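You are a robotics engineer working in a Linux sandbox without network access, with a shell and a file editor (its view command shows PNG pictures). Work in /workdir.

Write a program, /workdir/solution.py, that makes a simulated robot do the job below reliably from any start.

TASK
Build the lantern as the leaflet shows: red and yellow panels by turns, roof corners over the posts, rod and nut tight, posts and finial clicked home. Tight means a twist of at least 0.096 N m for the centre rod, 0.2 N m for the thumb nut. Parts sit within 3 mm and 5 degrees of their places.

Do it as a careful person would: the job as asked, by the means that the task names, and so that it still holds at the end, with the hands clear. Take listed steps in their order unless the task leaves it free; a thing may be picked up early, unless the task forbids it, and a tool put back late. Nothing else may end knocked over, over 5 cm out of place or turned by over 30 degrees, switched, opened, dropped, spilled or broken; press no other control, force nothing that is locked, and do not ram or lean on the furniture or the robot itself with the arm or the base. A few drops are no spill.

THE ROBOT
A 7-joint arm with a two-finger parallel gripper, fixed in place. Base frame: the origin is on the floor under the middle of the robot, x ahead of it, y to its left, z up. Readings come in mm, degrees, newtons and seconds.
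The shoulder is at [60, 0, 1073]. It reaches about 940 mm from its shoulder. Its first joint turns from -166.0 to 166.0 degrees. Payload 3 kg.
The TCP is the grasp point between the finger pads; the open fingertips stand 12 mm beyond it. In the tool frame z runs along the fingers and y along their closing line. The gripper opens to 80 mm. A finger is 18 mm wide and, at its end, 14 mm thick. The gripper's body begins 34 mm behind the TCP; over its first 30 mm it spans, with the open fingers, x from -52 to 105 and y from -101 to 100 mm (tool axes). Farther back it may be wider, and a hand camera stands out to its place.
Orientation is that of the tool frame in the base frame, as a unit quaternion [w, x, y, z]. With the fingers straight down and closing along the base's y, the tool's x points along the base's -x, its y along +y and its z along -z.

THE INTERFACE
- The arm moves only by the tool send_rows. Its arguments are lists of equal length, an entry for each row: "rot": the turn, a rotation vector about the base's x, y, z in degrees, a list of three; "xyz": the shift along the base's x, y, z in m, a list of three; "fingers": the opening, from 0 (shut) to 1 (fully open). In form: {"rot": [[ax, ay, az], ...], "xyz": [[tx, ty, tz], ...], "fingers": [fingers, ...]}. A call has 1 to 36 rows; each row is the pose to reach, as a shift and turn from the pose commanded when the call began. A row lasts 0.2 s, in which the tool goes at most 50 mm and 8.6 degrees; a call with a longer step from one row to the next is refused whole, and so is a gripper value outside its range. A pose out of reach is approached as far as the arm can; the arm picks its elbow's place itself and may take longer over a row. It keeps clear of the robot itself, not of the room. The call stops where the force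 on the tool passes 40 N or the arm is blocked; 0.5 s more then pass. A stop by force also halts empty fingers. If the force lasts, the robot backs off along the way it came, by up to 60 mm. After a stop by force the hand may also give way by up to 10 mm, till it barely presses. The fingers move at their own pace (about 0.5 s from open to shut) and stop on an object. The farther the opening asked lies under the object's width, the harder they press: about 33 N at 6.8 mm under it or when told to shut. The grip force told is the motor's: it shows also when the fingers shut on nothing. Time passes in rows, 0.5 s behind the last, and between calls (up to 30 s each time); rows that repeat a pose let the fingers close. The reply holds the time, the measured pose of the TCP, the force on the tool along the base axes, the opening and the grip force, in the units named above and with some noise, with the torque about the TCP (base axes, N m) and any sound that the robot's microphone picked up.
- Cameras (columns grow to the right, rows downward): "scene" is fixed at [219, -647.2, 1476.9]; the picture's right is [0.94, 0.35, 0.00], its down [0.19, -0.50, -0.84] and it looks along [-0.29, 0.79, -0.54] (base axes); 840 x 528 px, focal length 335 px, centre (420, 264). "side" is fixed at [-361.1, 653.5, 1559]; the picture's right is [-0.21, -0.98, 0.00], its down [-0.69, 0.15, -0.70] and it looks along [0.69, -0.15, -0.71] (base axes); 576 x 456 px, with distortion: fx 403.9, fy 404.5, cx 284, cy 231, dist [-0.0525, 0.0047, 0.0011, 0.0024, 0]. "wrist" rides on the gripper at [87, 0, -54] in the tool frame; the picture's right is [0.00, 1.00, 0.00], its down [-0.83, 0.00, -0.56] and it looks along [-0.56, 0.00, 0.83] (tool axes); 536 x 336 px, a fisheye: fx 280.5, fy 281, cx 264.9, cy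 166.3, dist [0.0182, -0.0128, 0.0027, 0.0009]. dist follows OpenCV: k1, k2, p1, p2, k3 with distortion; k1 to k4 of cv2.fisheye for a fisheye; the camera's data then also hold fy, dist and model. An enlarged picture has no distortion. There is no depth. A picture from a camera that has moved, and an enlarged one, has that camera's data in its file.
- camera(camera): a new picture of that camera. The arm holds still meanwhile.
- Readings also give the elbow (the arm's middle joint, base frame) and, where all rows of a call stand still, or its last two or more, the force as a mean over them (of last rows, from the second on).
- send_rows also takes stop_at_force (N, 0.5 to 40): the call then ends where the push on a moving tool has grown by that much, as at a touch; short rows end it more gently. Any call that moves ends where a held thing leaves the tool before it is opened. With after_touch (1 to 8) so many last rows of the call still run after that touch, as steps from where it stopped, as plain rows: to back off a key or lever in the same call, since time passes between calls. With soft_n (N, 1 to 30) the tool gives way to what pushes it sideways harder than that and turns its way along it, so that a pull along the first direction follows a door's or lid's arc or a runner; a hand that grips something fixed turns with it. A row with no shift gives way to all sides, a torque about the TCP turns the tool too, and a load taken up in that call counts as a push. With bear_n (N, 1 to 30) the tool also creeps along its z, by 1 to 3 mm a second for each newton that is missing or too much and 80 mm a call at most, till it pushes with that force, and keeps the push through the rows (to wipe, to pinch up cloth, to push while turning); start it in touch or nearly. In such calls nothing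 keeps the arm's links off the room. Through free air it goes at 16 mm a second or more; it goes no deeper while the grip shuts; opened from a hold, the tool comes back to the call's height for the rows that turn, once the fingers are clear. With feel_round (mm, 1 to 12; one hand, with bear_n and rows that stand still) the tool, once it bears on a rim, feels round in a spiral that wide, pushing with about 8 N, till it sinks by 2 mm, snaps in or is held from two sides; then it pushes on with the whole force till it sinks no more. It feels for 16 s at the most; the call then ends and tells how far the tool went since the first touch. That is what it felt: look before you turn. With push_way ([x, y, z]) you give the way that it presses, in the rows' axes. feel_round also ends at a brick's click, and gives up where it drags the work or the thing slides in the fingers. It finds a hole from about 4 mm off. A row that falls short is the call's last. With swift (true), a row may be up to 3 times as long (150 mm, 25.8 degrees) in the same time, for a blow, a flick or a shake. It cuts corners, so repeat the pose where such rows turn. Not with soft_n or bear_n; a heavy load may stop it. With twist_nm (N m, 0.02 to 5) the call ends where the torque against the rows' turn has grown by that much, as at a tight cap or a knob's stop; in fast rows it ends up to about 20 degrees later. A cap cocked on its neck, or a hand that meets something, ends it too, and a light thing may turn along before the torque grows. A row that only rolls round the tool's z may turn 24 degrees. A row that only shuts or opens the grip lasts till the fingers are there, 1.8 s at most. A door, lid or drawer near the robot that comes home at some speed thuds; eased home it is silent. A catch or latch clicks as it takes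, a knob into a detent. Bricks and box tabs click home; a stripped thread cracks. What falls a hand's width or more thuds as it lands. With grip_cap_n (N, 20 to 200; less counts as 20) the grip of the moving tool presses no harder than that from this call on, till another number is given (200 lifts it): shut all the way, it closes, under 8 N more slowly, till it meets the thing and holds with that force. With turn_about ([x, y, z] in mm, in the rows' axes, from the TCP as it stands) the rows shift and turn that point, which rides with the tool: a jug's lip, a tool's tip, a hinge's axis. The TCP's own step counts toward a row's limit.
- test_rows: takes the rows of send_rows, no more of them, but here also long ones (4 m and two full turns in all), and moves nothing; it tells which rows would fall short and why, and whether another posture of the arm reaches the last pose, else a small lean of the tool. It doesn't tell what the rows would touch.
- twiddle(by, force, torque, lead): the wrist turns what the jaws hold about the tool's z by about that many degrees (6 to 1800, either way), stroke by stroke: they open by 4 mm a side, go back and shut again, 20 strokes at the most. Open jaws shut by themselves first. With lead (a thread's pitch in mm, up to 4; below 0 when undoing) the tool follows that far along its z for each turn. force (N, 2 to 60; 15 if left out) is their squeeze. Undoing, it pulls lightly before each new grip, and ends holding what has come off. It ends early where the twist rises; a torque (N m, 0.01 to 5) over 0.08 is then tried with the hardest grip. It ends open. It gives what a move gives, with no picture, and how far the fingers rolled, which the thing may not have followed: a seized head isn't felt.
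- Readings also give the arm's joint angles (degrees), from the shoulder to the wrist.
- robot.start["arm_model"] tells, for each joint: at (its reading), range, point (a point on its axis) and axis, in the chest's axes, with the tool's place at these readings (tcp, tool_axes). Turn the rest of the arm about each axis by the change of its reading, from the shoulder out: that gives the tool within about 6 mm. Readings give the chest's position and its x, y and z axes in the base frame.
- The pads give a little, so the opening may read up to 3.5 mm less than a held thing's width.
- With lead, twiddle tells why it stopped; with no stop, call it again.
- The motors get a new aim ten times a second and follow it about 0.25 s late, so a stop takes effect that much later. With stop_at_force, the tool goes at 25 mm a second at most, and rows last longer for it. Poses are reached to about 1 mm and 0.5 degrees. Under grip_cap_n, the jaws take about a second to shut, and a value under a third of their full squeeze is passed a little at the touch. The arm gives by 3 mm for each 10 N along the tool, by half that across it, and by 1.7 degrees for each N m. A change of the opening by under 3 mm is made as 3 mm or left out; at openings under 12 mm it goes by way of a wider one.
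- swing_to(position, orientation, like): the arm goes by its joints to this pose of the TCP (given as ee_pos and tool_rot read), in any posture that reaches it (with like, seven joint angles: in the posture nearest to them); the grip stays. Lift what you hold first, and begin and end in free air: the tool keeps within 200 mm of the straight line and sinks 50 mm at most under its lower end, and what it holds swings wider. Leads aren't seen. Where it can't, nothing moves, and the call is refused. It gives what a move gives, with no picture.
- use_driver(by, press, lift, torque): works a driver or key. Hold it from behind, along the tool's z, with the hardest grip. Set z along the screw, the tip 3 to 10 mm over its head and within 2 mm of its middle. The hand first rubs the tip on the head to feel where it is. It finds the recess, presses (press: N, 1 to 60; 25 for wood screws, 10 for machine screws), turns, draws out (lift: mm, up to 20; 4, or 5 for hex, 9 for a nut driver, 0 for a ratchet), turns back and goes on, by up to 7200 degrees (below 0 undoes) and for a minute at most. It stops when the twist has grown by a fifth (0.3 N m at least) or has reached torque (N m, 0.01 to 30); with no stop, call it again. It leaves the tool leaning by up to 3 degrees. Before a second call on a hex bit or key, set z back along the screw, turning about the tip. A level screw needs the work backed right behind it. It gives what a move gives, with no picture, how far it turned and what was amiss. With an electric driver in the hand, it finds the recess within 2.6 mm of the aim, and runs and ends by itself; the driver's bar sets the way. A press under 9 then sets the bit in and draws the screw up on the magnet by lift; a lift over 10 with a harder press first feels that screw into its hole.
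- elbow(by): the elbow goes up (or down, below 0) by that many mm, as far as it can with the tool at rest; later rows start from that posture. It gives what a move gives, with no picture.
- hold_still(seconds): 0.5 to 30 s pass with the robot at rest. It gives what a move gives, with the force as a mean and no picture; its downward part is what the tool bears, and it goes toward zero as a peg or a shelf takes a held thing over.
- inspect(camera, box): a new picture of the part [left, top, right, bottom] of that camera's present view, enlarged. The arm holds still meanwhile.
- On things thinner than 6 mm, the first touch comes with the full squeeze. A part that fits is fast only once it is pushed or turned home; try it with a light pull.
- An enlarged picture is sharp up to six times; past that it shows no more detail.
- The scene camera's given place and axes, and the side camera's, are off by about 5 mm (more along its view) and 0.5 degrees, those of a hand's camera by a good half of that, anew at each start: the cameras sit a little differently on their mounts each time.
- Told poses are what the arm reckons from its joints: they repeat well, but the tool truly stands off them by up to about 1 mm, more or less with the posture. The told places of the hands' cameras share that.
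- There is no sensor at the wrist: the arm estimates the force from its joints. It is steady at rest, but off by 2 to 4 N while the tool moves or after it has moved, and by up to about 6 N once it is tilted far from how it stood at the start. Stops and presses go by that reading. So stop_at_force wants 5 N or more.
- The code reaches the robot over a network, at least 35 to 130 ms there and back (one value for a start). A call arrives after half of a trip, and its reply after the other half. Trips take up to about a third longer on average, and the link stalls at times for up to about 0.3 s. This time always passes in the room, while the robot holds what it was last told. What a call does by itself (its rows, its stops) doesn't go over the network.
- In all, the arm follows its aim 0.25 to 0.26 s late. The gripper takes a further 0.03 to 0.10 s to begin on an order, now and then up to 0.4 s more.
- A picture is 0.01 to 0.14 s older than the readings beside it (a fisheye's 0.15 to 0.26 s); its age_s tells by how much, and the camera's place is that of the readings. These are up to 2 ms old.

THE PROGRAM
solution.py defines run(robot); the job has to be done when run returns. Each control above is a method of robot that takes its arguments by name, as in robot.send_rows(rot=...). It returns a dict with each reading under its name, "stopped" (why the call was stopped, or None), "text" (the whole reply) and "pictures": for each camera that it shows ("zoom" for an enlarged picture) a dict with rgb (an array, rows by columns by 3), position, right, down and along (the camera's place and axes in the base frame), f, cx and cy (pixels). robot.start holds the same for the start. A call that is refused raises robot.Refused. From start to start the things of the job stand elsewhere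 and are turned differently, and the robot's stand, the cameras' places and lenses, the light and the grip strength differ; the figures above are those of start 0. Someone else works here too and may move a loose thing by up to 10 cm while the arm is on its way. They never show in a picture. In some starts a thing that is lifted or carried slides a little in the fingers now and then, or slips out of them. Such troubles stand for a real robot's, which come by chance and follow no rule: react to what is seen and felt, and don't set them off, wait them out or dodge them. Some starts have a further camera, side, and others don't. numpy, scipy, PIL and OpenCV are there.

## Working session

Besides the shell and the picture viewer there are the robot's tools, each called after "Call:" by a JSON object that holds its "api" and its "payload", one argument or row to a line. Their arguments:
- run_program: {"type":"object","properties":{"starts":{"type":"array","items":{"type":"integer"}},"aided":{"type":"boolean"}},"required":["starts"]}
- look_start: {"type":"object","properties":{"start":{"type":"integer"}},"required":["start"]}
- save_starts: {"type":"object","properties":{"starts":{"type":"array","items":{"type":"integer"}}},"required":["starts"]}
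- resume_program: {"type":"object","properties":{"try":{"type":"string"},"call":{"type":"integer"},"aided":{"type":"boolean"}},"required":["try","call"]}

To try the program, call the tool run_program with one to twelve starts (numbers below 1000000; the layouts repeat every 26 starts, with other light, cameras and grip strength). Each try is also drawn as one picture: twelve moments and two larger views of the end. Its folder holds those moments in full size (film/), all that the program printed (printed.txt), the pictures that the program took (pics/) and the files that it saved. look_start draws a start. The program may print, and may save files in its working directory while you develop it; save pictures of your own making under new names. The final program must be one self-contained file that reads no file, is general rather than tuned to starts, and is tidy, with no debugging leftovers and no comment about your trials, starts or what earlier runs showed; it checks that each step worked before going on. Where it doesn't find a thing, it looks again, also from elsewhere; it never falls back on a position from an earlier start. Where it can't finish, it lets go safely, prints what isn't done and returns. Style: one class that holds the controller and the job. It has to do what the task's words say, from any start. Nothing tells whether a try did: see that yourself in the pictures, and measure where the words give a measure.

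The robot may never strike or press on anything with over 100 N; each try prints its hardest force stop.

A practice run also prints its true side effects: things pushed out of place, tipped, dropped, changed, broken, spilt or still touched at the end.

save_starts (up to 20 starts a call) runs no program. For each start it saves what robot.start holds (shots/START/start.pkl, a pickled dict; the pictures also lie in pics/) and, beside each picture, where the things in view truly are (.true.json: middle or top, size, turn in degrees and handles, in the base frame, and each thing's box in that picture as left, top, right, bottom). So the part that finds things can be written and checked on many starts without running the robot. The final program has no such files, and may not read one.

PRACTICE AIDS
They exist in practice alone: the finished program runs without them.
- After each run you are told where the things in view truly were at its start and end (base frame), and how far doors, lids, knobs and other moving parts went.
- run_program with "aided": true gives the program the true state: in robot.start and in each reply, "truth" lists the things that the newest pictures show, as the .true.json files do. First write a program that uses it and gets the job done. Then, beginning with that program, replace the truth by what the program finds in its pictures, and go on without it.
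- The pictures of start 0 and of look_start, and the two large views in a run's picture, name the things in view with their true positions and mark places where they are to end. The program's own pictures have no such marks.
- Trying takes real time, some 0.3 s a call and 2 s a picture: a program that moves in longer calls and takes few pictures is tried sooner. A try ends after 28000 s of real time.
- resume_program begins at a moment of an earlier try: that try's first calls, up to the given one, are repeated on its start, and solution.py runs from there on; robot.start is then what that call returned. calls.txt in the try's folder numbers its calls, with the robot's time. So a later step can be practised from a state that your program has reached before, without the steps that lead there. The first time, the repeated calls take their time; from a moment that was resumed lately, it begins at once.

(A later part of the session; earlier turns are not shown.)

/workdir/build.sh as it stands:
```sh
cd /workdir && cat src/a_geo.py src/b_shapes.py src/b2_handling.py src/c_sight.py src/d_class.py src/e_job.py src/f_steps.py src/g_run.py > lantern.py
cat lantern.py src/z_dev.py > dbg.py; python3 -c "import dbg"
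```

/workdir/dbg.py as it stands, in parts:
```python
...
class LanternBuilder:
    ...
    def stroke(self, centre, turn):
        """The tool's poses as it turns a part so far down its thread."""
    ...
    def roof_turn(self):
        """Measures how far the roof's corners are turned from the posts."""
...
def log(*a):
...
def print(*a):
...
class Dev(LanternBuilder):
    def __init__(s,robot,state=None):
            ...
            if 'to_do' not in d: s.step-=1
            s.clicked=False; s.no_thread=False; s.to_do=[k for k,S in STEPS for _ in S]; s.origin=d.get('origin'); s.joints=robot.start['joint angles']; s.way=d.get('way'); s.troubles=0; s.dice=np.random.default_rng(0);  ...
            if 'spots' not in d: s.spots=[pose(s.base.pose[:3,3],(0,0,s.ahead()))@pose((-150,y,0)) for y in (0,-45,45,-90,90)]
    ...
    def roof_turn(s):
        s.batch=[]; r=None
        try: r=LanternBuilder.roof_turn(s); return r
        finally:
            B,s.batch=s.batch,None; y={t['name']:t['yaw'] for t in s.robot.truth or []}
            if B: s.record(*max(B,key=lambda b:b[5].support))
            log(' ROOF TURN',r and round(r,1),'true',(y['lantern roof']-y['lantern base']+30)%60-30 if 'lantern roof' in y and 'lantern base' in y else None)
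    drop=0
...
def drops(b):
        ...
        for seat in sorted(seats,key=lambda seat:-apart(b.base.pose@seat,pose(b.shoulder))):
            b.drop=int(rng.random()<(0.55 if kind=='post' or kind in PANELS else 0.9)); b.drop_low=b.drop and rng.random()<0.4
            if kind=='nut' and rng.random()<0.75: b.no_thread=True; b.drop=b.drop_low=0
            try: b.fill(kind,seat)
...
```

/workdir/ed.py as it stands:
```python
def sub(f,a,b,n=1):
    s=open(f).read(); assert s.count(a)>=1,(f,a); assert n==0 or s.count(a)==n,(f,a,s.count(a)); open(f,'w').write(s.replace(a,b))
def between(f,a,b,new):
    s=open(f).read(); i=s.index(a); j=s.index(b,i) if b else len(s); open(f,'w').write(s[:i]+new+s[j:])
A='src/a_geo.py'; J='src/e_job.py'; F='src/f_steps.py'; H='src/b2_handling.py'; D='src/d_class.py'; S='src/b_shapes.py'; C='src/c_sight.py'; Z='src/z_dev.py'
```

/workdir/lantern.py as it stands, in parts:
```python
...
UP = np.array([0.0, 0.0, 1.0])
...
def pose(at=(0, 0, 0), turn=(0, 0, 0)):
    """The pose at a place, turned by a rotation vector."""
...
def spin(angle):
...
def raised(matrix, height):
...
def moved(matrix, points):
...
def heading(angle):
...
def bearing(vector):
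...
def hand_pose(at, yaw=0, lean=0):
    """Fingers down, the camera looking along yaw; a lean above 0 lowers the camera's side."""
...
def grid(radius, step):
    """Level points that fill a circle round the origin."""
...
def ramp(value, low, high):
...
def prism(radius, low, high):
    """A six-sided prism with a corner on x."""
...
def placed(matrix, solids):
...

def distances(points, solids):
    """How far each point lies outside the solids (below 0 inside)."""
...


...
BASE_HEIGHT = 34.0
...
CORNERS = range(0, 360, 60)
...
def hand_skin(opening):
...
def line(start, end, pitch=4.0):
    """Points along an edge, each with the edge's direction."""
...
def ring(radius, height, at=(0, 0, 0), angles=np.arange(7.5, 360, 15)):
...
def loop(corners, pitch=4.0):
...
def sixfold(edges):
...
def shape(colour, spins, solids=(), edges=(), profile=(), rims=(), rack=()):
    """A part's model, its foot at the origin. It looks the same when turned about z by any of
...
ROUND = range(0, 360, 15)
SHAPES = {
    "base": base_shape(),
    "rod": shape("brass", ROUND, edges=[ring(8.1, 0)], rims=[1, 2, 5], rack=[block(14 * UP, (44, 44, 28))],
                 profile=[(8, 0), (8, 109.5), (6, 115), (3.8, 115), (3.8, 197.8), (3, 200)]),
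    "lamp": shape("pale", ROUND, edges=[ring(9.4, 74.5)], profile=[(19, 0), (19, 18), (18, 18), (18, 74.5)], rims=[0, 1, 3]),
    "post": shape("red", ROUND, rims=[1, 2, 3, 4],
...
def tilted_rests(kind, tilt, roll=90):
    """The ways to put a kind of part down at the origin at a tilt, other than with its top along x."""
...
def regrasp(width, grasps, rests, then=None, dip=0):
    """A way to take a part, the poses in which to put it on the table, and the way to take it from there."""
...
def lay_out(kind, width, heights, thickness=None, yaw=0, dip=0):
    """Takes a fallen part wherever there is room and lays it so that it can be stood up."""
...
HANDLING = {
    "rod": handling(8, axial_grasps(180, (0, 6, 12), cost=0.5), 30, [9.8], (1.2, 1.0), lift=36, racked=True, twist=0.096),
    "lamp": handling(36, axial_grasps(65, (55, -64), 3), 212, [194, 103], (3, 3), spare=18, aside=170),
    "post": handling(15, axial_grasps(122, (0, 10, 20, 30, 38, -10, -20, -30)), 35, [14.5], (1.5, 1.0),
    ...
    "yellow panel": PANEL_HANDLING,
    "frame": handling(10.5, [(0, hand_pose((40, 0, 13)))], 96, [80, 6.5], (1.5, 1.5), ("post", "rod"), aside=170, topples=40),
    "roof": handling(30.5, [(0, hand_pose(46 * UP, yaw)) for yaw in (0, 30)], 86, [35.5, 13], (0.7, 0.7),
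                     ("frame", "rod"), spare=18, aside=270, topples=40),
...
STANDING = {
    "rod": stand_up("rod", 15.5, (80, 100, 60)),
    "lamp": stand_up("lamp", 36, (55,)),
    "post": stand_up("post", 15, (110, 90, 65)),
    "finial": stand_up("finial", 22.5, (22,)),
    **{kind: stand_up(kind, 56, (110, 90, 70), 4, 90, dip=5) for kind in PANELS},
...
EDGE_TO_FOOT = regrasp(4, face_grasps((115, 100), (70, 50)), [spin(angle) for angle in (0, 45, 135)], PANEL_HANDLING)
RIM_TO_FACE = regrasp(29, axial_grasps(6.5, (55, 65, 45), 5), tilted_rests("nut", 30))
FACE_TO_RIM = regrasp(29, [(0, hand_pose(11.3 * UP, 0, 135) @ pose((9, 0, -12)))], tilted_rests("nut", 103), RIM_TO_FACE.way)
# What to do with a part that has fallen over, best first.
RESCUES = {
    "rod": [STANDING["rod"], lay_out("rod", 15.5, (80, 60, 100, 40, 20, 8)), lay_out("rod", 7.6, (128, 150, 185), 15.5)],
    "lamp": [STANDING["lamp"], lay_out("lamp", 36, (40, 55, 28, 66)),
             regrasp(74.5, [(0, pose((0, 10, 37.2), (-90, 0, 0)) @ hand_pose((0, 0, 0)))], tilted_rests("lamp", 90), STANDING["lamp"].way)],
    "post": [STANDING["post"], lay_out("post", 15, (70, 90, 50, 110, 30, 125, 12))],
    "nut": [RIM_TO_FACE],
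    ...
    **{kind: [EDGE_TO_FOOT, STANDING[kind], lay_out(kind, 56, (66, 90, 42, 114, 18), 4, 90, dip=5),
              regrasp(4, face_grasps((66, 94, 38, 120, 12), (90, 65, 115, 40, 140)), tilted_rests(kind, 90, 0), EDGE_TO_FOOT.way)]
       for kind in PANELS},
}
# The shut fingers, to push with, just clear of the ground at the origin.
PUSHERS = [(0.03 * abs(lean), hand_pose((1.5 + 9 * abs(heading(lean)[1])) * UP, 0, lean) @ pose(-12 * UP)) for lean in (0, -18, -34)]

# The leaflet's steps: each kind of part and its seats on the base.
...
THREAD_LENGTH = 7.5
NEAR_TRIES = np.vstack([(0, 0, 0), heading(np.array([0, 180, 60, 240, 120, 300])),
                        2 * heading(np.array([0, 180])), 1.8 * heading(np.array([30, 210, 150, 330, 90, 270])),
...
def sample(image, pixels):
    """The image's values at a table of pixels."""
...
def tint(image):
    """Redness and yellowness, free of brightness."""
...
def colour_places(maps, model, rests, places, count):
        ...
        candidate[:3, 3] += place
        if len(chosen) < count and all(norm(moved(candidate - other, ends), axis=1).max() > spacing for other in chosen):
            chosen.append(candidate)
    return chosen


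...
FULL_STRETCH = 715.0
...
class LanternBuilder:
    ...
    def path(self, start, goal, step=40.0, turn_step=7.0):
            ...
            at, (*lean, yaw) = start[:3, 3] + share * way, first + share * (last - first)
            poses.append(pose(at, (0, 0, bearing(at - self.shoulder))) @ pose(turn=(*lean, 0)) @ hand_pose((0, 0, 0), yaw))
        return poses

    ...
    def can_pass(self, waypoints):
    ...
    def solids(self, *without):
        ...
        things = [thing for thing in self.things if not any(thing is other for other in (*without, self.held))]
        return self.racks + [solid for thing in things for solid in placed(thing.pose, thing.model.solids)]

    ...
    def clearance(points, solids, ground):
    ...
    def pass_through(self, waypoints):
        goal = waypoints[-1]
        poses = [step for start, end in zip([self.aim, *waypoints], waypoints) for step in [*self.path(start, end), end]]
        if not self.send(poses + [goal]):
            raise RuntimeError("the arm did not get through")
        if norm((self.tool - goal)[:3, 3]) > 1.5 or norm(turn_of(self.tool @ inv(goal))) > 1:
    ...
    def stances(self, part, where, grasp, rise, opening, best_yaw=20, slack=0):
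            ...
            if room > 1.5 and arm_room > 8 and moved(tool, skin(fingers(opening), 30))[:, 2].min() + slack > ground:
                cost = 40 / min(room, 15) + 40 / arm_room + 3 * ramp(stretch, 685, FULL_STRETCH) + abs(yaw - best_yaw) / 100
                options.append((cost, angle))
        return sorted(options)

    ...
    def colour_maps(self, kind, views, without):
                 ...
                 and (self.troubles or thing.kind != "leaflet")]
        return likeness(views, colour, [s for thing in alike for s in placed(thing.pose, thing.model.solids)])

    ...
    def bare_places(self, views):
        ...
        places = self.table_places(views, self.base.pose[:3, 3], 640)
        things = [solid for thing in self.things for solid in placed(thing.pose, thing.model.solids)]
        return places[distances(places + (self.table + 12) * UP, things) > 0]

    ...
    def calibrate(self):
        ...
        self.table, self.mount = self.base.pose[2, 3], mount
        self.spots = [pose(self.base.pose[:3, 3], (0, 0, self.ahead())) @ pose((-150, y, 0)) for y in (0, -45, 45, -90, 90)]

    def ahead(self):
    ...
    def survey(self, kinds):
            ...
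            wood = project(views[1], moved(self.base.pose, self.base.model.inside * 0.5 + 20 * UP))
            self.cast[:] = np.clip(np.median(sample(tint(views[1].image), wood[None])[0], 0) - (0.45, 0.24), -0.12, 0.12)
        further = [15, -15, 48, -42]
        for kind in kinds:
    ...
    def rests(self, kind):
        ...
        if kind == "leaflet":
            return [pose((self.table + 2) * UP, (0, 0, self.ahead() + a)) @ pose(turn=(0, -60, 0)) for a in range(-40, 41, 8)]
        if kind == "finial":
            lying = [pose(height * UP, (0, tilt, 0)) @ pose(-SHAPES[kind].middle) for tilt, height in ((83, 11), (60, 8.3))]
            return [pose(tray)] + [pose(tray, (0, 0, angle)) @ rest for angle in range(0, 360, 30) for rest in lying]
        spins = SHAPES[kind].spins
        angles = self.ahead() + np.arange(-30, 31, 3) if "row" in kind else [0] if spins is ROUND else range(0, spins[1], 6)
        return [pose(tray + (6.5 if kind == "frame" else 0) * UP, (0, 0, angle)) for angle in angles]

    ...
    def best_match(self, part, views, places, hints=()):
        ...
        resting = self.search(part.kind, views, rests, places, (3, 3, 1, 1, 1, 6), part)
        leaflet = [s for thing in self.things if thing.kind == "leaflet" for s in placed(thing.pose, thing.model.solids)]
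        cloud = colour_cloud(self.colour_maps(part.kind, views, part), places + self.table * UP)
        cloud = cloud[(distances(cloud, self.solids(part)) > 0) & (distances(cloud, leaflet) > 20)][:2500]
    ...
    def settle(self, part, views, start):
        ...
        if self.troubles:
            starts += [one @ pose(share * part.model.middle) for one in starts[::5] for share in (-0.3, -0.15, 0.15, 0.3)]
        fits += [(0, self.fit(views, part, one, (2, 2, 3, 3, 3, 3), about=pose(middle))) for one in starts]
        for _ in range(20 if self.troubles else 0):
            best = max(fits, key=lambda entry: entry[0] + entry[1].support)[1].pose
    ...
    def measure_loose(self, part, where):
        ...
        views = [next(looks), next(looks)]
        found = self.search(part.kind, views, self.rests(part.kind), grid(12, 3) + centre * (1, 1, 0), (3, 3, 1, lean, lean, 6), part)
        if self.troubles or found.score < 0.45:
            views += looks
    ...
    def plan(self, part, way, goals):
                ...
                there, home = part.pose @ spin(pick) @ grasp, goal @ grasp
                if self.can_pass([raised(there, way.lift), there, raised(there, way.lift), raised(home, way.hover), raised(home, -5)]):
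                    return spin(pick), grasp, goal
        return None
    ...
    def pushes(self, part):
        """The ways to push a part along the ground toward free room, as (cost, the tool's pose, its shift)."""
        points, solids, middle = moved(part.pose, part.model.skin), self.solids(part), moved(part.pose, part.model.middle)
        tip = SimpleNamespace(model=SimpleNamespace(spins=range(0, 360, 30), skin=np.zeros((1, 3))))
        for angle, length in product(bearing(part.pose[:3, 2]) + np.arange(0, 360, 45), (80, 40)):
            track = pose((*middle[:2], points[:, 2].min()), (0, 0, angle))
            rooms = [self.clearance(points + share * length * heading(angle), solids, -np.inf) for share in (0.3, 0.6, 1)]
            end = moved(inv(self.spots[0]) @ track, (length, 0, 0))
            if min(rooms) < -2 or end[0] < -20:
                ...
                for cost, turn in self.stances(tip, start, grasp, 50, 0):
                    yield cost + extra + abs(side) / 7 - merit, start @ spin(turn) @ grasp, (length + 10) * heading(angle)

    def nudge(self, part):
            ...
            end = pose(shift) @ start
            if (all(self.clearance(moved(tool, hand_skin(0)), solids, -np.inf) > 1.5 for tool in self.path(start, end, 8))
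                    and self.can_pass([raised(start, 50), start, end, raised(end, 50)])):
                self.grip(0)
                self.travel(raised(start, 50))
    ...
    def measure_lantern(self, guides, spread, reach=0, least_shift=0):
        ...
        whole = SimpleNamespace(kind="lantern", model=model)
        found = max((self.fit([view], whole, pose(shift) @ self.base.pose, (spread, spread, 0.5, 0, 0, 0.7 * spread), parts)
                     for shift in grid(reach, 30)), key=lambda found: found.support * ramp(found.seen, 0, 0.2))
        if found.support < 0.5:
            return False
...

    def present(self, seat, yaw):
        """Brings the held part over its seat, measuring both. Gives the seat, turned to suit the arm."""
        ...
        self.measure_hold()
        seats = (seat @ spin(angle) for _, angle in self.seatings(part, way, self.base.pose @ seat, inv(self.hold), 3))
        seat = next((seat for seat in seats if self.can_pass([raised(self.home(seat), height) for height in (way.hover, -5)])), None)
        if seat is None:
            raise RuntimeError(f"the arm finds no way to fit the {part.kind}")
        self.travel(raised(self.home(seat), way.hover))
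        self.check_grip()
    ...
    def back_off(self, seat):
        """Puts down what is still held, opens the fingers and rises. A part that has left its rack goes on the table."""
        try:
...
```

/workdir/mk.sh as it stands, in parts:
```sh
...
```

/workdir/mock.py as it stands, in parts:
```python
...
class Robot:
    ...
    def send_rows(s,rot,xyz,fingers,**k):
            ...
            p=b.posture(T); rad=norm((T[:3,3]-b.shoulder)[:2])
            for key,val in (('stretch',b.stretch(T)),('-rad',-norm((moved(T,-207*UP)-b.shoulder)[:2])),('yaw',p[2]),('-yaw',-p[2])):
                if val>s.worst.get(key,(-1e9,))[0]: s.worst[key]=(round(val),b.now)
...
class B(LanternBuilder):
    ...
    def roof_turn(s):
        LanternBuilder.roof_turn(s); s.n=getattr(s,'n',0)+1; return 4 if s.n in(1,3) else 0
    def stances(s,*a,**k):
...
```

```bash
cd /workdir && cat src/b_shapes.py; sed -n 1,120p src/c_sight.py
```

```text
# ---------------------------------------------------------------- the hand and the parts

BASE_HEIGHT = 34.0
TRAY_HEIGHT = 8.0
SOCKET_CIRCLE = 78.0
GROOVE_CIRCLE = 67.55
CORNERS = range(0, 360, 60)
ROW = np.array([(0, y, 0) for y in range(-125, 126, 50)], float)

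PALM = [block((0, 0, -49), (38, 202, 26)), block((0, 0, -88), (48, 202, 54)),
        block((-41, 0, -66), (24, 40, 36)), block((92, 0, -69), (26, 28, 24), (0, -34, 0)),
        block((55, 0, -85), (62, 12, 10), (0, -24, 0))]
ARM_SKIN = np.vstack([skin(PALM, 6), skin([block((0, 0, -135), (76, 190, 40)), drum(50, -270, -115)], 14)])


def fingers(opening):
    return [solid for side in (-1, 1) for solid in (
        block((0, side * (opening / 2 + 7.3), 1), (18, 14.6, 21)),
        block((0, side * (opening / 2 + 13), -23), (21, 26, 28)))]


def hand_skin(opening):
    return np.vstack([ARM_SKIN, skin(fingers(opening), 5)])


def line(start, end, pitch=4.0):
    """Points along an edge, each with the edge's direction."""
    start, end = np.array(start, float), np.array(end, float)
    count = max(2, int(norm(end - start) / pitch))
    share = (np.arange(count)[:, None] + 0.5) / count
    return np.hstack([start + share * (end - start), np.tile(unit(end - start), (count, 1))])


def ring(radius, height, at=(0, 0, 0), angles=np.arange(7.5, 360, 15)):
    return np.hstack([at + radius * heading(angles) + height * UP, heading(angles + 90)])


def loop(corners, pitch=4.0):
    return np.vstack([line(a, b, pitch) for a, b in zip(corners, np.roll(corners, -1, 0))])


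def shifted_edges(matrix, edges):
    return np.hstack([moved(matrix, edges[:, :3]), edges[:, 3:] @ matrix[:3, :3].T])


def sixfold(edges):
    return np.vstack([shifted_edges(spin(angle), np.vstack(edges)) for angle in CORNERS])


def shape(colour, spins, solids=(), edges=(), profile=(), rims=(), rack=()):
    """A part's model, its foot at the origin. It looks the same when turned about z by any of
    the spins. A turned part gives its profile as (radius, height) and the indices of crisp rims."""
    spans = [(r0, h0, r1, h1, np.zeros(3)) for (r0, h0), (r1, h1) in zip(profile, profile[1:]) if h1 - h0 >= 1]
    solids = [*solids, *(drum(min(r0, r1), h0, h1) for r0, h0, r1, h1, _ in spans)]
    points = skin(solids, 7)
    low, high = points.min(0), points.max(0)
    border = np.array([22, 22, 0])
    cloud = np.random.default_rng(0).uniform(low - border, high + border, (20000, 3))
    cloud = cloud[distances(cloud, rack) > 0]
    beside = distances(cloud * (1, 1, 0), solids)
    return SimpleNamespace(
        colour=colour, spins=spins, solids=solids, spans=spans, skin=points, rack=rack,
        edges=np.vstack([*edges, *(ring(*profile[k]) for k in rims)]),
        inside=cloud[distances(cloud, solids) < -1][:96], around=cloud[(beside > 8) & (beside < 22)][:96],
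        middle=(low + high) / 2, radius=norm(points - (low + high) / 2, axis=1).max())


def combined(parts, colour="", spins=(0,), rack=()):
    """One model of several upright parts, each given as its model and its pose."""
    whole = shape(colour, spins, [solid for model, where in parts for solid in placed(where, model.solids)],
                  [shifted_edges(where, model.edges) for model, where in parts], rack=rack)
    whole.spans = [(*span[:4], where[:3, 3]) for model, where in parts for span in model.spans]
    return whole


def base_shape():
    groove = [(GROOVE_CIRCLE + x, y, BASE_HEIGHT) for x, y in ((-2.3, -28.5), (2.3, -28.5), (2.3, 28.5), (-2.3, 28.5))]
    side = line(98 * heading(0) + BASE_HEIGHT * UP, 98 * heading(60) + BASE_HEIGHT * UP, 8)
    socket = ring(7.75, BASE_HEIGHT, (SOCKET_CIRCLE, 0, 0))
    return shape("wood", CORNERS, prism(98, 0, BASE_HEIGHT), [sixfold([side, socket, loop(moved(spin(30), groove), 6)])])


def frame_shape():
    solids = [block(5 * UP, (156, 10.5, 10), (0, 0, a)) for a in CORNERS[:3]] + [drum(14, 0, 10)]
    for a in CORNERS:
        solids += [block(GROOVE_CIRCLE * heading(a + 30) + 5 * UP, (14, 78, 10), (0, 0, a + 30)),
                   drum(12, 0, 10, SOCKET_CIRCLE * heading(a))]
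    corner = (SOCKET_CIRCLE, 0, 0)
    edges = [ring(5.8, 10, corner), ring(12, 10, corner, np.linspace(-70, 70, 8))]
    for side in (-1, 1):
        bar = moved(spin(30), [(GROOVE_CIRCLE + 7 * side, y, 10) for y in (-25, 25)])
        edges += [line(*bar, 5), line((18, 5.25 * side, 10), (60, 5.25 * side, 10), 5)]
    return shape("wood", CORNERS, solids, [sixfold(edges), ring(5.5, 10)])


def roof_shape():
    solids = prism(104, 0, 7) + prism(75, 7, 13) + prism(50, 13, 21) + prism(30, 21, 30)
    eave = line(104 * heading(0) + 7 * UP, 104 * heading(60) + 7 * UP, 5)
    return shape("red", CORNERS, solids, [sixfold([eave]), ring(4.5, 48)], [(16, 34), (16, 48)], [1])


def panel_shape(colour):
    edges = [loop([(x, y, z) for x, z in ((-28, 0), (28, 0), (28, 132), (-28, 132))]) for y in (-2, 2)]
    edges += [line((x, -1.6, z), (x, 1.6, z), 0.5) for x in (-28, 28) for z in (0, 132)]
    panel = shape(colour, (0, 180), [block(66 * UP, (56, 4, 132))], edges)
    border = loop([(x, 0, z) for x, z in ((-38, -10), (38, -10), (38, 142), (-38, 142))], 4.7)[:, :3]
    panel.around = np.random.default_rng(0).permutation(border)
    return panel


def leaflet_shape():
    corners = [(0, -210, 0), (300, -210, 0), (300, 210, 0), (0, 210, 0)]
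    return shape("pale", (0,), [block((150, 0, -2), (300, 420, 4))], [loop(corners, 10)])


ROUND = range(0, 360, 15)
SHAPES = {
    "base": base_shape(),
    "rod": shape("brass", ROUND, edges=[ring(8.1, 0)], rims=[1, 2, 5], rack=[block(14 * UP, (44, 44, 28))],
                 profile=[(8, 0), (8, 109.5), (6, 115), (3.8, 115), (3.8, 197.8), (3, 200)]),
    "lamp": shape("pale", ROUND, edges=[ring(9.4, 74.5)], profile=[(19, 0), (19, 18), (18, 18), (18, 74.5)], rims=[0, 1, 3]),
    "post": shape("red", ROUND, rims=[1, 2, 3, 4],
                  profile=[(6, 0), (7.4, 2), (7.4, 134.7), (3.9, 134.7), (3.9, 141.8), (1.9, 144.4)]),
    "red panel": panel_shape("red"),
    "yellow panel": panel_shape("yellow"),
    "frame": frame_shape(),
    "roof": roof_shape(),
    "nut": shape("brass", ROUND, edges=[ring(4.3, 13)], profile=[(14.42, 0), (14.42, 12.5)], rims=[0, 1]),
    "finial": shape("red", ROUND, edges=[ring(4.2, 0)], rims=[0, 1, 6],
                    profile=[(9, 0), (9, 9.8), (6, 13), (10, 17.2), (11.5, 20), (10.6, 26.5), (3.9, 33)]),
    "leaflet": leaflet_shape(),
}
SHAPES["post row"] = combined([(SHAPES["post"], pose(place)) for place in ROW], "red", (0, 180),
                              [block(10.5 * UP, (40, 290, 21))])
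SHAPES["panel row"] = combined([(SHAPES["red panel"], pose(place)) for place in ROW], "red or yellow", (0, 180),
                               [block(10 * UP, (76, 290, 20))])


def outline(model, eye):
    """The model's edges and, where it is turned, its contour from an eye in the model's axes. Each has
    an anchor that it moves with: a contour's lies on the axis, as a width is a poor measure of distance."""
    edges, anchors, below = [model.edges], [model.edges[:, :3]], None
    for r0, h0, r1, h1, foot in model.spans:
        toward, slope = (eye - foot) * (1, 1, 0), (r1 - r0) / (h1 - h0)
        cosine = (r0 + slope * (eye[2] - foot[2] - h0)) / (norm(toward) + 1e-9)
        angle, contour = np.degrees(np.arccos(np.clip(cosine, -1, 1))), []
        for side in (-1, 1):
            out = heading(bearing(toward) + side * angle)
            if abs(cosine) < 1:
                contour.append(line(foot + r0 * out + h0 * UP, foot + r1 * out + h1 * UP, np.clip((h1 - h0) / 10, 1, 4)))
            if below and below[:2] == (r0, h0) and slope < below[2]:
                arc = np.arange(min(angle, below[3]) + 4, max(angle, below[3]), 8)
                contour.append(ring(r0, h0, foot, bearing(toward) + side * arc))
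        edges += contour
        anchors += [foot * (1, 1, 0) + points[:, :3] * UP for points in contour]
        below = r1, h1, slope, angle
    return np.hstack([np.vstack(edges), np.vstack(anchors)])
# ---------------------------------------------------------------- pictures

LENS = pose((87, 0, -54.3), (0, -34.21, 0)) @ spin(90)


def project(view, points):
    """The pixels at which a view shows the points."""
    x, y, z = np.moveaxis((points - view.camera[:3, 3]) @ view.camera[:3, :3], -1, 0)
    if view.fisheye is None:
        scale = 1 / np.maximum(z, 1.0)
    else:
        off_axis = np.hypot(x, y) + 1e-9
        angle = np.arctan2(off_axis, z)
        scale = angle * np.polyval([*view.fisheye[::-1], 1], angle ** 2) / off_axis
    return np.stack([x * scale, y * scale], -1) * view.focal + view.centre


def within(view, pixels, border=3):
    return ((pixels > border) & (pixels < np.array(view.image.shape[1::-1]) - 1 - border)).all(-1)


def sample(image, pixels):
    """The image's values at a table of pixels."""
    pixels = pixels.astype(np.float32)
    return cv2.remap(image, pixels[..., 0], pixels[..., 1], cv2.INTER_LINEAR, borderMode=cv2.BORDER_REPLICATE)


def tint(image):
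    """Redness and yellowness, free of brightness."""
    level = np.log(image + 4)
    return level[..., :2] - level[..., 1:]


def likeness(views, colour, masked=()):
    """Each view with how well its pixels match a colour, from 0 to 1; -1 on the fingers and the masked solids."""
    maps = []
    for view in views:
        red, yellow = np.moveaxis(tint(view.image) - view.cast, -1, 0)
        matches = {
            "red": ramp(red, 0.45, 0.7) * ramp(red - yellow, 0, 0.25),
            "brass": ramp(yellow, 0.55, 0.85) * ramp(yellow - red, 0.1, 0.3),
            "yellow": ramp(yellow, 0.42, 0.55) * ramp(yellow - red, 0.15, 0.3) * ramp(yellow, 1.3, 1.0),
            "wood": ramp(red, 0.26, 0.34) * ramp(red, 0.8, 0.62) * ramp(yellow, 0.52, 0.4),
            "pale": ramp(red + yellow, 0.48, 0.36) * ramp(view.image[..., 1], 45, 70),
            "warm": ramp(red + yellow, 0.3, 0.4),
        }
        match = np.max([matches[name] for name in colour.split(" or ")], 0).astype(np.float32)
        for solid in [*view.hand[:4], *masked]:
            pixels = np.clip(project(view, skin([solid], 20)), -9999, 9999)
            cv2.fillConvexPoly(match, cv2.convexHull(pixels.round().astype(np.int32)), -1)
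        maps.append((view, match))
    return maps


def colour_share(maps, points):
    """For each row of points, their mean likeness, lessened where they were hardly seen."""
    total = seen = 0
    for view, match in maps:
        pixels = project(view, points)
        column, row = np.moveaxis(np.clip(pixels + 0.5, 0, np.array(match.shape[::-1]) - 1).astype(int), -1, 0)
        value = np.where(within(view, pixels), match[row, column], -1)
        total, seen = total + np.maximum(value, 0).sum(-1), seen + (value >= 0).sum(-1)
    return total / np.maximum(seen, 0.4 * len(maps) * points.shape[-2])


def contrasts(level):
    """Colour levels weighted so that a change of hue counts for more than a shadow."""
    shade = level.mean(-1, keepdims=True)
    return np.concatenate([0.77 * shade, 2.45 * (level - shade)], -1)


def doubled(x, y):
    """A direction at twice its angle, so that opposite directions are the same."""
    return np.stack([x * x - y * y, 2 * x * y], -1)


def edge_field(image):
    """For each pixel, the doubled direction across the edge there, as long as the edge is clear."""
    down, across = np.gradient(contrasts(np.log(image + 12)), axis=(0, 1))
    strength = np.sqrt((down ** 2 + across ** 2).sum(2, keepdims=True)) + 1e-6
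    return (doubled(across, down).sum(2) / (strength * (strength + 0.08))).astype(np.float32)


def nearest_edges(view, pixels, normals, reach):
    """For each expected edge, the offset of the edge that the view shows and the trust in it."""
    offsets = np.arange(-reach - 1, reach + 1.1, 0.5)
    across = pixels[:, None] + offsets[:, None] * normals[:, None]
    along = normals[:, None, ::-1] * (1, -1)
    values = sum(sample(view.image, across + step * along) for step in (-1.5, 0, 1.5)) / 3
    slope = values[:, 2:] - values[:, :-2]
    steepness, contrast = norm(slope, axis=2), norm(contrasts(slope / (values[:, 1:-1] + 12)), axis=2)[:, 1:-1]
    before, here, after, offsets = steepness[:, :-2], steepness[:, 1:-1], steepness[:, 2:], offsets[2:-2]
    merit = np.sqrt(contrast) * np.exp(-0.8 * (offsets / reach) ** 2) * ((here >= before) & (here > after))
    best = np.arange(len(merit)), merit.argmax(1)
    fine = 0.25 * (before - after)[best] / np.minimum((before - 2 * here + after)[best], -1e-6)
    return offsets[best[1]] + np.clip(fine, -0.5, 0.5), ramp(contrast[best], 0.02, 0.07) * (merit[best] > 0)


def importance(sights):
    """For each point of the outline, its share in pinning down all the ways in which the model may move."""
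    slopes = np.abs(np.hstack([(motion * normals).sum(2) for *_, normals, motion in sights]))
    shares = (slopes / (slopes.mean(1, keepdims=True) + 0.1)).sum(0) + 0.2
    return shares / shares.sum()


def rough_matches(sights, count):
    """A few moves, in units of their spread, that put much of the outline on edges. Random moves are
    tried; the best that differ are then each improved by ever finer ones."""
    dice = np.random.default_rng(0)
    motions = np.concatenate([sight[3] for sight in sights], 1)
    typical = np.percentile(norm(motions, axis=(0, 2)), 70)
    shares = np.split(importance(sights)[:, None], np.cumsum([len(sight[1]) for sight in sights]))

    def merits(moves, share):
        total, flat = 0, moves.reshape(-1, count)
        for (view, pixels, normals, motion), weights in zip(sights, shares):
            field = cv2.GaussianBlur(view.edges, (0, 0), np.clip(share * typical / 8, 0.5, 8))
            found = sample(field, pixels + np.tensordot(flat, motion, 1))
            total = total + np.tensordot(found, weights * doubled(*normals.T), 2)
        return (total - 0.001 * (flat ** 2).sum(1)).reshape(moves.shape[:-1])
```

```bash
cd /workdir && cat > /tmp/e2.py <<'EOF'
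from ed import *
sub(H,'''(1.2, 1.0), lift=36, racked=True, twist=0.096),''','''(1.2, 1.0),
                    lift=36, racked=True, twist=0.096),''')
sub(H,'''(1.5, 1.5), ("post", "rod"), aside=170, topples=40),''','''(1.5, 1.5),
                      ("post", "rod"), aside=170, topples=40),''')
sub(H,'''FACE_TO_RIM = regrasp(29, [(0, hand_pose(11.3 * UP, 0, 135) @ pose((9, 0, -12)))], tilted_rests("nut", 103), RIM_TO_FACE.way)
''','''FACE_TO_RIM = regrasp(29, [(0, hand_pose(11.3 * UP, 0, 135) @ pose((9, 0, -12)))],
                      tilted_rests("nut", 103), RIM_TO_FACE.way)
LAMP_BY_ITS_ENDS = regrasp(74.5, [(0, pose((0, 10, 37.2), (-90, 0, 0)) @ hand_pose((0, 0, 0)))],
                           tilted_rests("lamp", 90), STANDING["lamp"].way)
''')
sub(H,'''40, 20, 8)), lay_out("rod", 7.6''','''40, 20, 8)),
            lay_out("rod", 7.6''')
between(H,'''(40, 55, 28, 66)),
             regrasp(74.5''','''    "post": [STANDING''','''(40, 55, 28, 66)), LAMP_BY_ITS_ENDS],
''')
sub(H,'''(90, 65, 115, 40, 140)), tilted_rests(kind, 90, 0), EDGE_TO_FOOT.way)]''','''(90, 65, 115, 40, 140)),
                      tilted_rests(kind, 90, 0), EDGE_TO_FOOT.way)]''')
sub(H,''' @ pose(-12 * UP)) for lean in (0, -18, -34)]''',''' @ pose(-12 * UP))
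           for lean in (0, -18, -34)]''')
between(H,'NEAR_TRIES = ',None,'''# Where to try a part that lands on a rim, in units of its pitch, nearest first.
NEAR_TRIES = np.array([radius * heading(angle) for radius, angles in (
    (0, [0]), (1, [0, 180, 60, 240, 120, 300]), (2, [0, 180]), (1.8, [30, 210, 150, 330, 90, 270]),
    (3, [0, 180]), (2.7, [20, 200, 160, 340, 60, 240, 120, 300])) for angle in angles])


''')
sub(S,'''    return shape("wood", CORNERS, prism(98, 0, BASE_HEIGHT), [sixfold([side, socket, loop(moved(spin(30), groove), 6)])])
''','''    edges = sixfold([side, socket, loop(moved(spin(30), groove), 6)])
    return shape("wood", CORNERS, prism(98, 0, BASE_HEIGHT), [edges])
''')
sub(S,'''edges=[ring(9.4, 74.5)], profile=[(19, 0), (19, 18), (18, 18), (18, 74.5)], rims=[0, 1, 3]),''','''edges=[ring(9.4, 74.5)], rims=[0, 1, 3],
                  profile=[(19, 0), (19, 18), (18, 18), (18, 74.5)]),''')
sub(S,'''                contour.append(line(foot + r0 * out + h0 * UP, foot + r1 * out + h1 * UP, np.clip((h1 - h0) / 10, 1, 4)))
''','''                pitch = np.clip((h1 - h0) / 10, 1, 4)
                contour.append(line(foot + r0 * out + h0 * UP, foot + r1 * out + h1 * UP, pitch))
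''')
sub(C,'''        if len(chosen) < count and all(norm(moved(candidate - other, ends), axis=1).max() > spacing for other in chosen):
''','''        gaps = (norm(moved(candidate - other, ends), axis=1).max() for other in chosen)
        if len(chosen) < count and all(gap > spacing for gap in gaps):
''')
sub(D,'''            poses.append(pose(at, (0, 0, bearing(at - self.shoulder))) @ pose(turn=(*lean, 0)) @ hand_pose((0, 0, 0), yaw))
''','''            outward = pose(at, (0, 0, bearing(at - self.shoulder)))
            poses.append(outward @ pose(turn=(*lean, 0)) @ hand_pose((0, 0, 0), yaw))
''')
sub(D,'''        poses = [step for start, end in zip([self.aim, *waypoints], waypoints) for step in [*self.path(start, end), end]]
''','''        poses = [step for start, end in zip([self.aim, *waypoints], waypoints)
                 for step in [*self.path(start, end), end]]
''')
sub(D,'''                cost = 40 / min(room, 15) + 40 / arm_room + 3 * ramp(stretch, 685, FULL_STRETCH) + abs(yaw - best_yaw) / 100
                options.append((cost, angle))
''','''                strain = 3 * ramp(stretch, 685, FULL_STRETCH) + abs(yaw - best_yaw) / 100
                options.append((40 / min(room, 15) + 40 / arm_room + strain, angle))
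''')
sub(D,'''        self.spots = [pose(self.base.pose[:3, 3], (0, 0, self.ahead())) @ pose((-150, y, 0)) for y in (0, -45, 45, -90, 90)]
''','''        facing = pose(self.base.pose[:3, 3], (0, 0, self.ahead()))
        self.spots = [facing @ pose((-150, y, 0)) for y in (0, -45, 45, -90, 90)]
''')
sub(D,'''            self.cast[:] = np.clip(np.median(sample(tint(views[1].image), wood[None])[0], 0) - (0.45, 0.24), -0.12, 0.12)
''','''            wood_tint = np.median(sample(tint(views[1].image), wood[None])[0], 0)
            self.cast[:] = np.clip(wood_tint - (0.45, 0.24), -0.12, 0.12)
''')
sub(D,''' @ pose(turn=(0, -60, 0)) for a in range(-40, 41, 8)]''',''' @ pose(turn=(0, -60, 0))
                    for a in range(-40, 41, 8)]''')
sub(D,''' @ pose(-SHAPES[kind].middle) for tilt, height in ((83, 11), (60, 8.3))]''',''' @ pose(-SHAPES[kind].middle)
                     for tilt, height in ((83, 11), (60, 8.3))]''')
sub(D,'''        spins = SHAPES[kind].spins
        angles = self.ahead() + np.arange(-30, 31, 3) if "row" in kind else [0] if spins is ROUND else range(0, spins[1], 6)
''','''        if "row" in kind:
            return [pose(tray, (0, 0, self.ahead() + angle)) for angle in range(-30, 31, 3)]
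        spins = SHAPES[kind].spins
        angles = [0] if spins is ROUND else range(0, spins[1], 6)
''')
sub(J,'''        leaflet = [s for thing in self.things if thing.kind == "leaflet" for s in placed(thing.pose, thing.model.solids)]
''','''        leaflet = solids_of(thing for thing in self.things if thing.kind == "leaflet")
''')
sub(A,'''def distances(points, solids):''','''def solids_of(things):
    return [solid for thing in things for solid in placed(thing.pose, thing.model.solids)]


def distances(points, solids):''')
sub(D,'''return self.racks + [solid for thing in things for solid in placed(thing.pose, thing.model.solids)]''','''return self.racks + solids_of(things)''')
sub(D,'''[s for thing in alike for s in placed(thing.pose, thing.model.solids)]''','''solids_of(alike)''')
sub(D,'''        things = [solid for thing in self.things for solid in placed(thing.pose, thing.model.solids)]
        return places[distances(places + (self.table + 12) * UP, things) > 0]''','''        return places[distances(places + (self.table + 12) * UP, solids_of(self.things)) > 0]''')
sub(J,'''            starts += [one @ pose(share * part.model.middle) for one in starts[::5] for share in (-0.3, -0.15, 0.15, 0.3)]
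''','''            starts += [one @ pose(share * part.model.middle)
                       for one in starts[::5] for share in (-0.3, -0.15, 0.15, 0.3)]
''')
sub(J,'''        found = self.search(part.kind, views, self.rests(part.kind), grid(12, 3) + centre * (1, 1, 0), (3, 3, 1, lean, lean, 6), part)
''','''        places = grid(12, 3) + centre * (1, 1, 0)
        found = self.search(part.kind, views, self.rests(part.kind), places, (3, 3, 1, lean, lean, 6), part)
''')
sub(J,'''                if self.can_pass([raised(there, way.lift), there, raised(there, way.lift), raised(home, way.hover), raised(home, -5)]):
''','''                lifted = raised(there, way.lift)
                if self.can_pass([lifted, there, lifted, raised(home, way.hover), raised(home, -5)]):
''')
sub(J,'''        points, solids, middle = moved(part.pose, part.model.skin), self.solids(part), moved(part.pose, part.model.middle)
''','''        points, middle = moved(part.pose, part.model.skin), moved(part.pose, part.model.middle)
        solids = self.solids(part)
''')
sub(J,'''            rooms = [self.clearance(points + share * length * heading(angle), solids, -np.inf) for share in (0.3, 0.6, 1)]
''','''            ahead = heading(angle)
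            rooms = [self.clearance(points + share * length * ahead, solids, -np.inf) for share in (0.3, 0.6, 1)]
''')
sub(J,'(length + 10) * heading(angle)','(length + 10) * ahead')
sub(J,'''            if (all(self.clearance(moved(tool, hand_skin(0)), solids, -np.inf) > 1.5 for tool in self.path(start, end, 8))
                    and self.can_pass([raised(start, 50), start, end, raised(end, 50)])):
''','''            rooms = (self.clearance(moved(tool, hand_skin(0)), solids, -np.inf) for tool in self.path(start, end, 8))
            if all(room > 1.5 for room in rooms) and self.can_pass([raised(start, 50), start, end, raised(end, 50)]):
''')
sub(J,'''        found = max((self.fit([view], whole, pose(shift) @ self.base.pose, (spread, spread, 0.5, 0, 0, 0.7 * spread), parts)
                     for shift in grid(reach, 30)), key=lambda found: found.support * ramp(found.seen, 0, 0.2))
''','''        spreads = (spread, spread, 0.5, 0, 0, 0.7 * spread)
        fits = [self.fit([view], whole, pose(shift) @ self.base.pose, spreads, parts) for shift in grid(reach, 30)]
        found = max(fits, key=lambda found: found.support * ramp(found.seen, 0, 0.2))
''')
sub(J,'''        seats = (seat @ spin(angle) for _, angle in self.seatings(part, way, self.base.pose @ seat, inv(self.hold), 3))
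        seat = next((seat for seat in seats if self.can_pass([raised(self.home(seat), height) for height in (way.hover, -5)])), None)
        if seat is None:
            raise RuntimeError(f"the arm finds no way to fit the {part.kind}")
''','''        seat = self.suit_arm(seat)
''')
sub(J,'''    def present(self, seat, yaw):''','''    def suit_arm(self, seat):
        """The seat, turned so that the arm can bring the held part down on it."""
        for _, angle in self.seatings(self.held, self.way, self.base.pose @ seat, inv(self.hold), 3):
            home = self.home(seat @ spin(angle))
            if self.can_pass([raised(home, self.way.hover), raised(home, -5)]):
                return seat @ spin(angle)
        raise RuntimeError(f"the arm finds no way to fit the {self.held.kind}")

    def present(self, seat, yaw):''')
sub(F,'''"""Puts down what is still held, opens the fingers and rises. A part that has left its rack goes on the table."""''','''"""Puts down what is still held, opens the fingers and rises. A part out of its rack goes on the table."""''')
EOF
python3 -c "
import lantern,pickle; pickle.dump(lantern.NEAR_TRIES,open('/tmp/nt.pkl','wb'))"
python3 /tmp/e2.py && bash build.sh && python3 -c "
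import lantern,pickle,numpy as np; print(np.abs(lantern.NEAR_TRIES-pickle.load(open('/tmp/nt.pkl','rb'))).max())"; awk 'length>120{print FILENAME":"FNR": "length}' src/[a-g]*.py; python3 -m pyflakes lantern.py 2>&1 | head; grep -n -B4 -A3 "^def handling\|^FULL_STRETCH\|^def run\|^LENS\|^BASE_HEIGHT" lantern.py | cut -c1-100
```

```text
0.0
python3.13: No module named pyflakes
155-
156-
157-# ---------------------------------------------------------------- the hand and the parts
158-
159:BASE_HEIGHT = 34.0
160-TRAY_HEIGHT = 8.0
161-SOCKET_CIRCLE = 78.0
162-GROOVE_CIRCLE = 67.55
--
315-        below = r1, h1, slope, angle
316-    return np.hstack([np.vstack(edges), np.vstack(anchors)])
317-
318-
319:def handling(width, grasps, hover=45, gates=(), pitch=(0, 0), guides=("base",), spare=14, lift=3
320-             racked=False, twist=0.0, clicks=False, topples=110, dip=0):
321-    """How a kind of part is taken and fitted.
322-
--
453-
454-
455-# ---------------------------------------------------------------- pictures
456-
457:LENS = pose((87, 0, -54.3), (0, -34.21, 0)) @ spin(90)
458-
459-
460-def project(view, points):
--
693-
694-
695-# ---------------------------------------------------------------- the robot and the job
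696-
697:FULL_STRETCH = 715.0
698-LEAST_STRETCH = 330.0
699-LEAST_RADIUS = 300.0
700-# What is looked for on the table, with the match that counts as a find. The hand keeps clear of
--
1728-                self.to_do.remove(kind)
1729-        self.rise(60)
1730-
1731-
1732:def run(robot):
1733-    builder = LanternBuilder(robot)
1734-    try:
1735-        builder.build()
```

```bash
cd /workdir && python3 - <<'EOF'
from ed import *
sub('mock.py',"return 4 if s.n in(1,3) else 0","return 4 if s.n in(1,3) else -4.5 if s.n==5 else s.roof_allowance\n    def stroke(s,*a): s.bump=3; return LanternBuilder.stroke(s,*a)\n    bump=0\n    def send(s,*a,**k):\n        r=LanternBuilder.send(s,*a,**k); s.tool=raised(s.tool,s.bump); s.bump=0; return r")
sub('mock.py',"(('stretch',b.stretch(T)),","(('stretch',b.stretch(T)),('-stretch',-b.stretch(T)),")
sub(H,"def handling(width","# ---------------------------------------------------------------- how each part is handled\n\ndef handling(width")
EOF
bash build.sh; (python3 mock.py 0 1 2 3 4 5 6 7 8 9 10 11 12 > m1.txt 2>&1 &) ; python3 mock.py 13 14 15 16 17 18 19 20 21 22 23 24 25 > m2.txt 2>&1; sleep 5; cat m1.txt m2.txt | grep -v "^Trying" | sed "s/\['fill.*array/../" | cut -c1-250
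```

```text
0 {'stretch': (715, 'post'), '-stretch': (-308, 'rod'), '-rad': (-365, 'rod'), 'yaw': (180, 'nut'), '-yaw': (100, 'nut'), '-room': (0, 'post', ..([ 5., -9., 27.]))} {'post': 0.5} 17s
1 {'stretch': (713, 'roof'), '-stretch': (-416, 'finial'), '-rad': (-466, 'rod'), 'yaw': (180, 'nut'), '-yaw': (100, 'rod'), '-room': (0, 'post', ..([-0., -0., 14.]))} {} 17s
2 {'stretch': (715, 'red panel'), '-stretch': (-351, 'post'), '-rad': (-401, 'roof'), 'yaw': (180, 'nut'), '-yaw': (100, 'rod'), '-room': (0, 'post', ..([-0., -0.,  8.]))} {} 17s
3 {'stretch': (714, 'yellow panel'), '-stretch': (-342, 'lamp'), '-rad': (-379, 'lamp'), 'yaw': (180, 'nut'), '-yaw': (100, 'rod'), '-room': (-1, 'post', ..([-0., -0., -3.]))} {} 19s
4 {'stretch': (715, 'red panel'), '-stretch': (-346, 'post'), '-rad': (-400, 'nut'), 'yaw': (180, 'nut'), '-yaw': (100, 'nut'), '-room': (0, 'post', ..([-0.,  0., 20.]))} {} 19s
5 {'stretch': (713, 'post'), '-stretch': (-395, 'lamp'), '-rad': (-440, 'nut'), 'yaw': (180, 'nut'), '-yaw': (100, 'rod'), '-room': (-1, 'post', ..([ 0.,  0., -0.]))} {} 19s
6 {'stretch': (716, 'red panel'), '-stretch': (-379, 'post'), '-rad': (-448, 'post'), 'yaw': (184, 'finial'), '-yaw': (100, 'rod'), '-room': (-1, 'post', ..([0., 0., 1.]))} {} 16s
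7 {'stretch': (714, 'red panel'), '-stretch': (-347, 'rod'), '-rad': (-389, 'roof'), 'yaw': (180, 'nut'), '-yaw': (100, 'rod'), '-room': (-1, 'post', ..([-0.,  0., 24.]))} {} 18s
8 {'stretch': (714, 'post'), '-stretch': (-384, 'post'), '-rad': (-437, 'roof'), 'yaw': (180, 'nut'), '-yaw': (100, 'rod'), '-room': (-1, 'post', ..([ 0., -0.,  7.]))} {} 18s
9 {'stretch': (714, 'roof'), '-stretch': (-466, 'finial'), '-rad': (-511, 'nut'), 'yaw': (180, 'nut'), '-yaw': (100, 'nut'), '-room': (0, 'post', ..([ 0.,  0., 14.]))} {} 18s
10 {'stretch': (715, 'yellow panel'), '-stretch': (-337, 'nut'), '-rad': (-382, 'nut'), 'yaw': (180, 'nut'), '-yaw': (100, 'rod'), '-room': (0, 'post', ..([-0., -0., 16.]))} {} 19s
11 {'stretch': (713, 'post'), '-stretch': (-320, 'rod'), '-rad': (-384, 'rod'), 'yaw': (180, 'nut'), '-yaw': (100, 'nut'), '-room': (0, 'post', ..([  3., -10.,  16.]))} {} 19s
12 {'stretch': (714, 'post'), '-stretch': (-345, 'post'), '-rad': (-422, 'post'), 'yaw': (180, 'nut'), '-yaw': (100, 'nut'), '-room': (-1, 'post', ..([-0., -0., 22.]))} {} 20s
13 {'stretch': (715, 'post'), '-stretch': (-352, 'post'), '-rad': (-417, 'nut'), 'yaw': (180, 'nut'), '-yaw': (100, 'nut'), '-room': (0, 'post', ..([-0., -0., 22.]))} {} 18s
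14 {'stretch': (714, 'yellow panel'), '-stretch': (-334, 'rod'), '-rad': (-336, 'rod'), 'yaw': (180, 'nut'), '-yaw': (100, 'nut'), '-room': (0, 'post', ..([-0.,  0., 14.]))} {} 18s
15 {'stretch': (714, 'red panel'), '-stretch': (-393, 'rod'), '-rad': (-451, 'nut'), 'yaw': (180, 'nut'), '-yaw': (100, 'nut'), '-room': (0, 'post', ..([-0., -0., 11.]))} {} 18s
16 {'stretch': (715, 'post'), '-stretch': (-399, 'post'), '-rad': (-451, 'nut'), 'yaw': (180, 'nut'), '-yaw': (100, 'rod'), '-room': (-1, 'post', ..([-0., -0.,  4.]))} {} 18s
17 {'stretch': (715, 'rod'), '-stretch': (-373, 'rod'), '-rad': (-424, 'nut'), 'yaw': (180, 'nut'), '-yaw': (100, 'nut'), '-room': (-1, 'post', ..([-0., -0.,  1.]))} {} 18s
18 {'stretch': (714, 'yellow panel'), '-stretch': (-367, 'rod'), '-rad': (-416, 'rod'), 'yaw': (180, 'nut'), '-yaw': (100, 'rod'), '-room': (0, 'post', ..([ 0., -0., 15.]))} {} 19s
19 {'stretch': (715, 'post'), '-stretch': (-367, 'finial'), '-rad': (-415, 'finial'), 'yaw': (181, 'finial'), '-yaw': (100, 'nut'), '-room': (-1, 'post', ..([ 0.,  0., 27.]))} {} 18s
20 {'stretch': (714, 'post'), '-stretch': (-302, 'rod'), '-rad': (-340, 'rod'), 'yaw': (180, 'nut'), '-yaw': (100, 'rod'), '-room': (-1, 'post', ..([-0., -0., 25.]))} {} 17s
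21 {'stretch': (714, 'red panel'), '-stretch': (-286, 'rod'), '-rad': (-319, 'rod'), 'yaw': (180, 'nut'), '-yaw': (100, 'rod'), '-room': (0, 'post', ..([ 0.,  0., 10.]))} {} 19s
22 {'stretch': (715, 'red panel'), '-stretch': (-340, 'lamp'), '-rad': (-386, 'nut'), 'yaw': (180, 'nut'), '-yaw': (100, 'rod'), '-room': (0, 'post', ..([-0., -0.,  8.]))} {} 19s
23 {'stretch': (714, 'red panel'), '-stretch': (-377, 'lamp'), '-rad': (-420, 'nut'), 'yaw': (180, 'nut'), '-yaw': (100, 'nut'), '-room': (-1, 'post', ..([-0., -0., 22.]))} {} 19s
24 {'stretch': (715, 'yellow panel'), '-stretch': (-315, 'post'), '-rad': (-358, 'nut'), 'yaw': (180, 'nut'), '-yaw': (100, 'nut'), '-room': (-1, 'post', ..([-0.,  0., -3.]))} {} 19s
25 {'stretch': (715, 'red panel'), '-stretch': (-301, 'rod'), '-rad': (-328, 'rod'), 'yaw': (180, 'nut'), '-yaw': (100, 'nut'), '-room': (-1, 'post', ..([0., 0., 3.]))} {} 22s
```

```bash
cd /workdir && python3 - <<'EOF'
from ed import *
sub(Z,"(0.55 if kind=='post' or kind in PANELS else 0.9)","(0.5 if kind in PANELS else 0.15)")
sub(Z,"if kind=='nut' and rng.random()<0.75: b.no_thread=True; b.drop=b.drop_low=0","if kind=='nut': b.no_thread=rng.random()<0.7; b.drop=b.drop_low=0; b.fake=1")
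sub(Z,"""        try: r=LanternBuilder.roof_turn(s); return r
""","""        try:
            r=LanternBuilder.roof_turn(s)
            if s.fake and sys._getframe(1).f_code.co_name=='fasten': s.fake=0; log('!! FAKE TURN'); return -4.5
            return r
""")
sub(Z,"    drop=0\n","    drop=0; fake=0\n")
sub(Z,"s.roof_grip=d.get('roof_grip')","s.roof_grip=d.get('roof_grip'); s.roof_allowance=0.5")
EOF
cp -r src src_044; bash mk.sh 'devrun(robot,None,drops)' && python3 -c "import solution"
```

```text
(no output)
```

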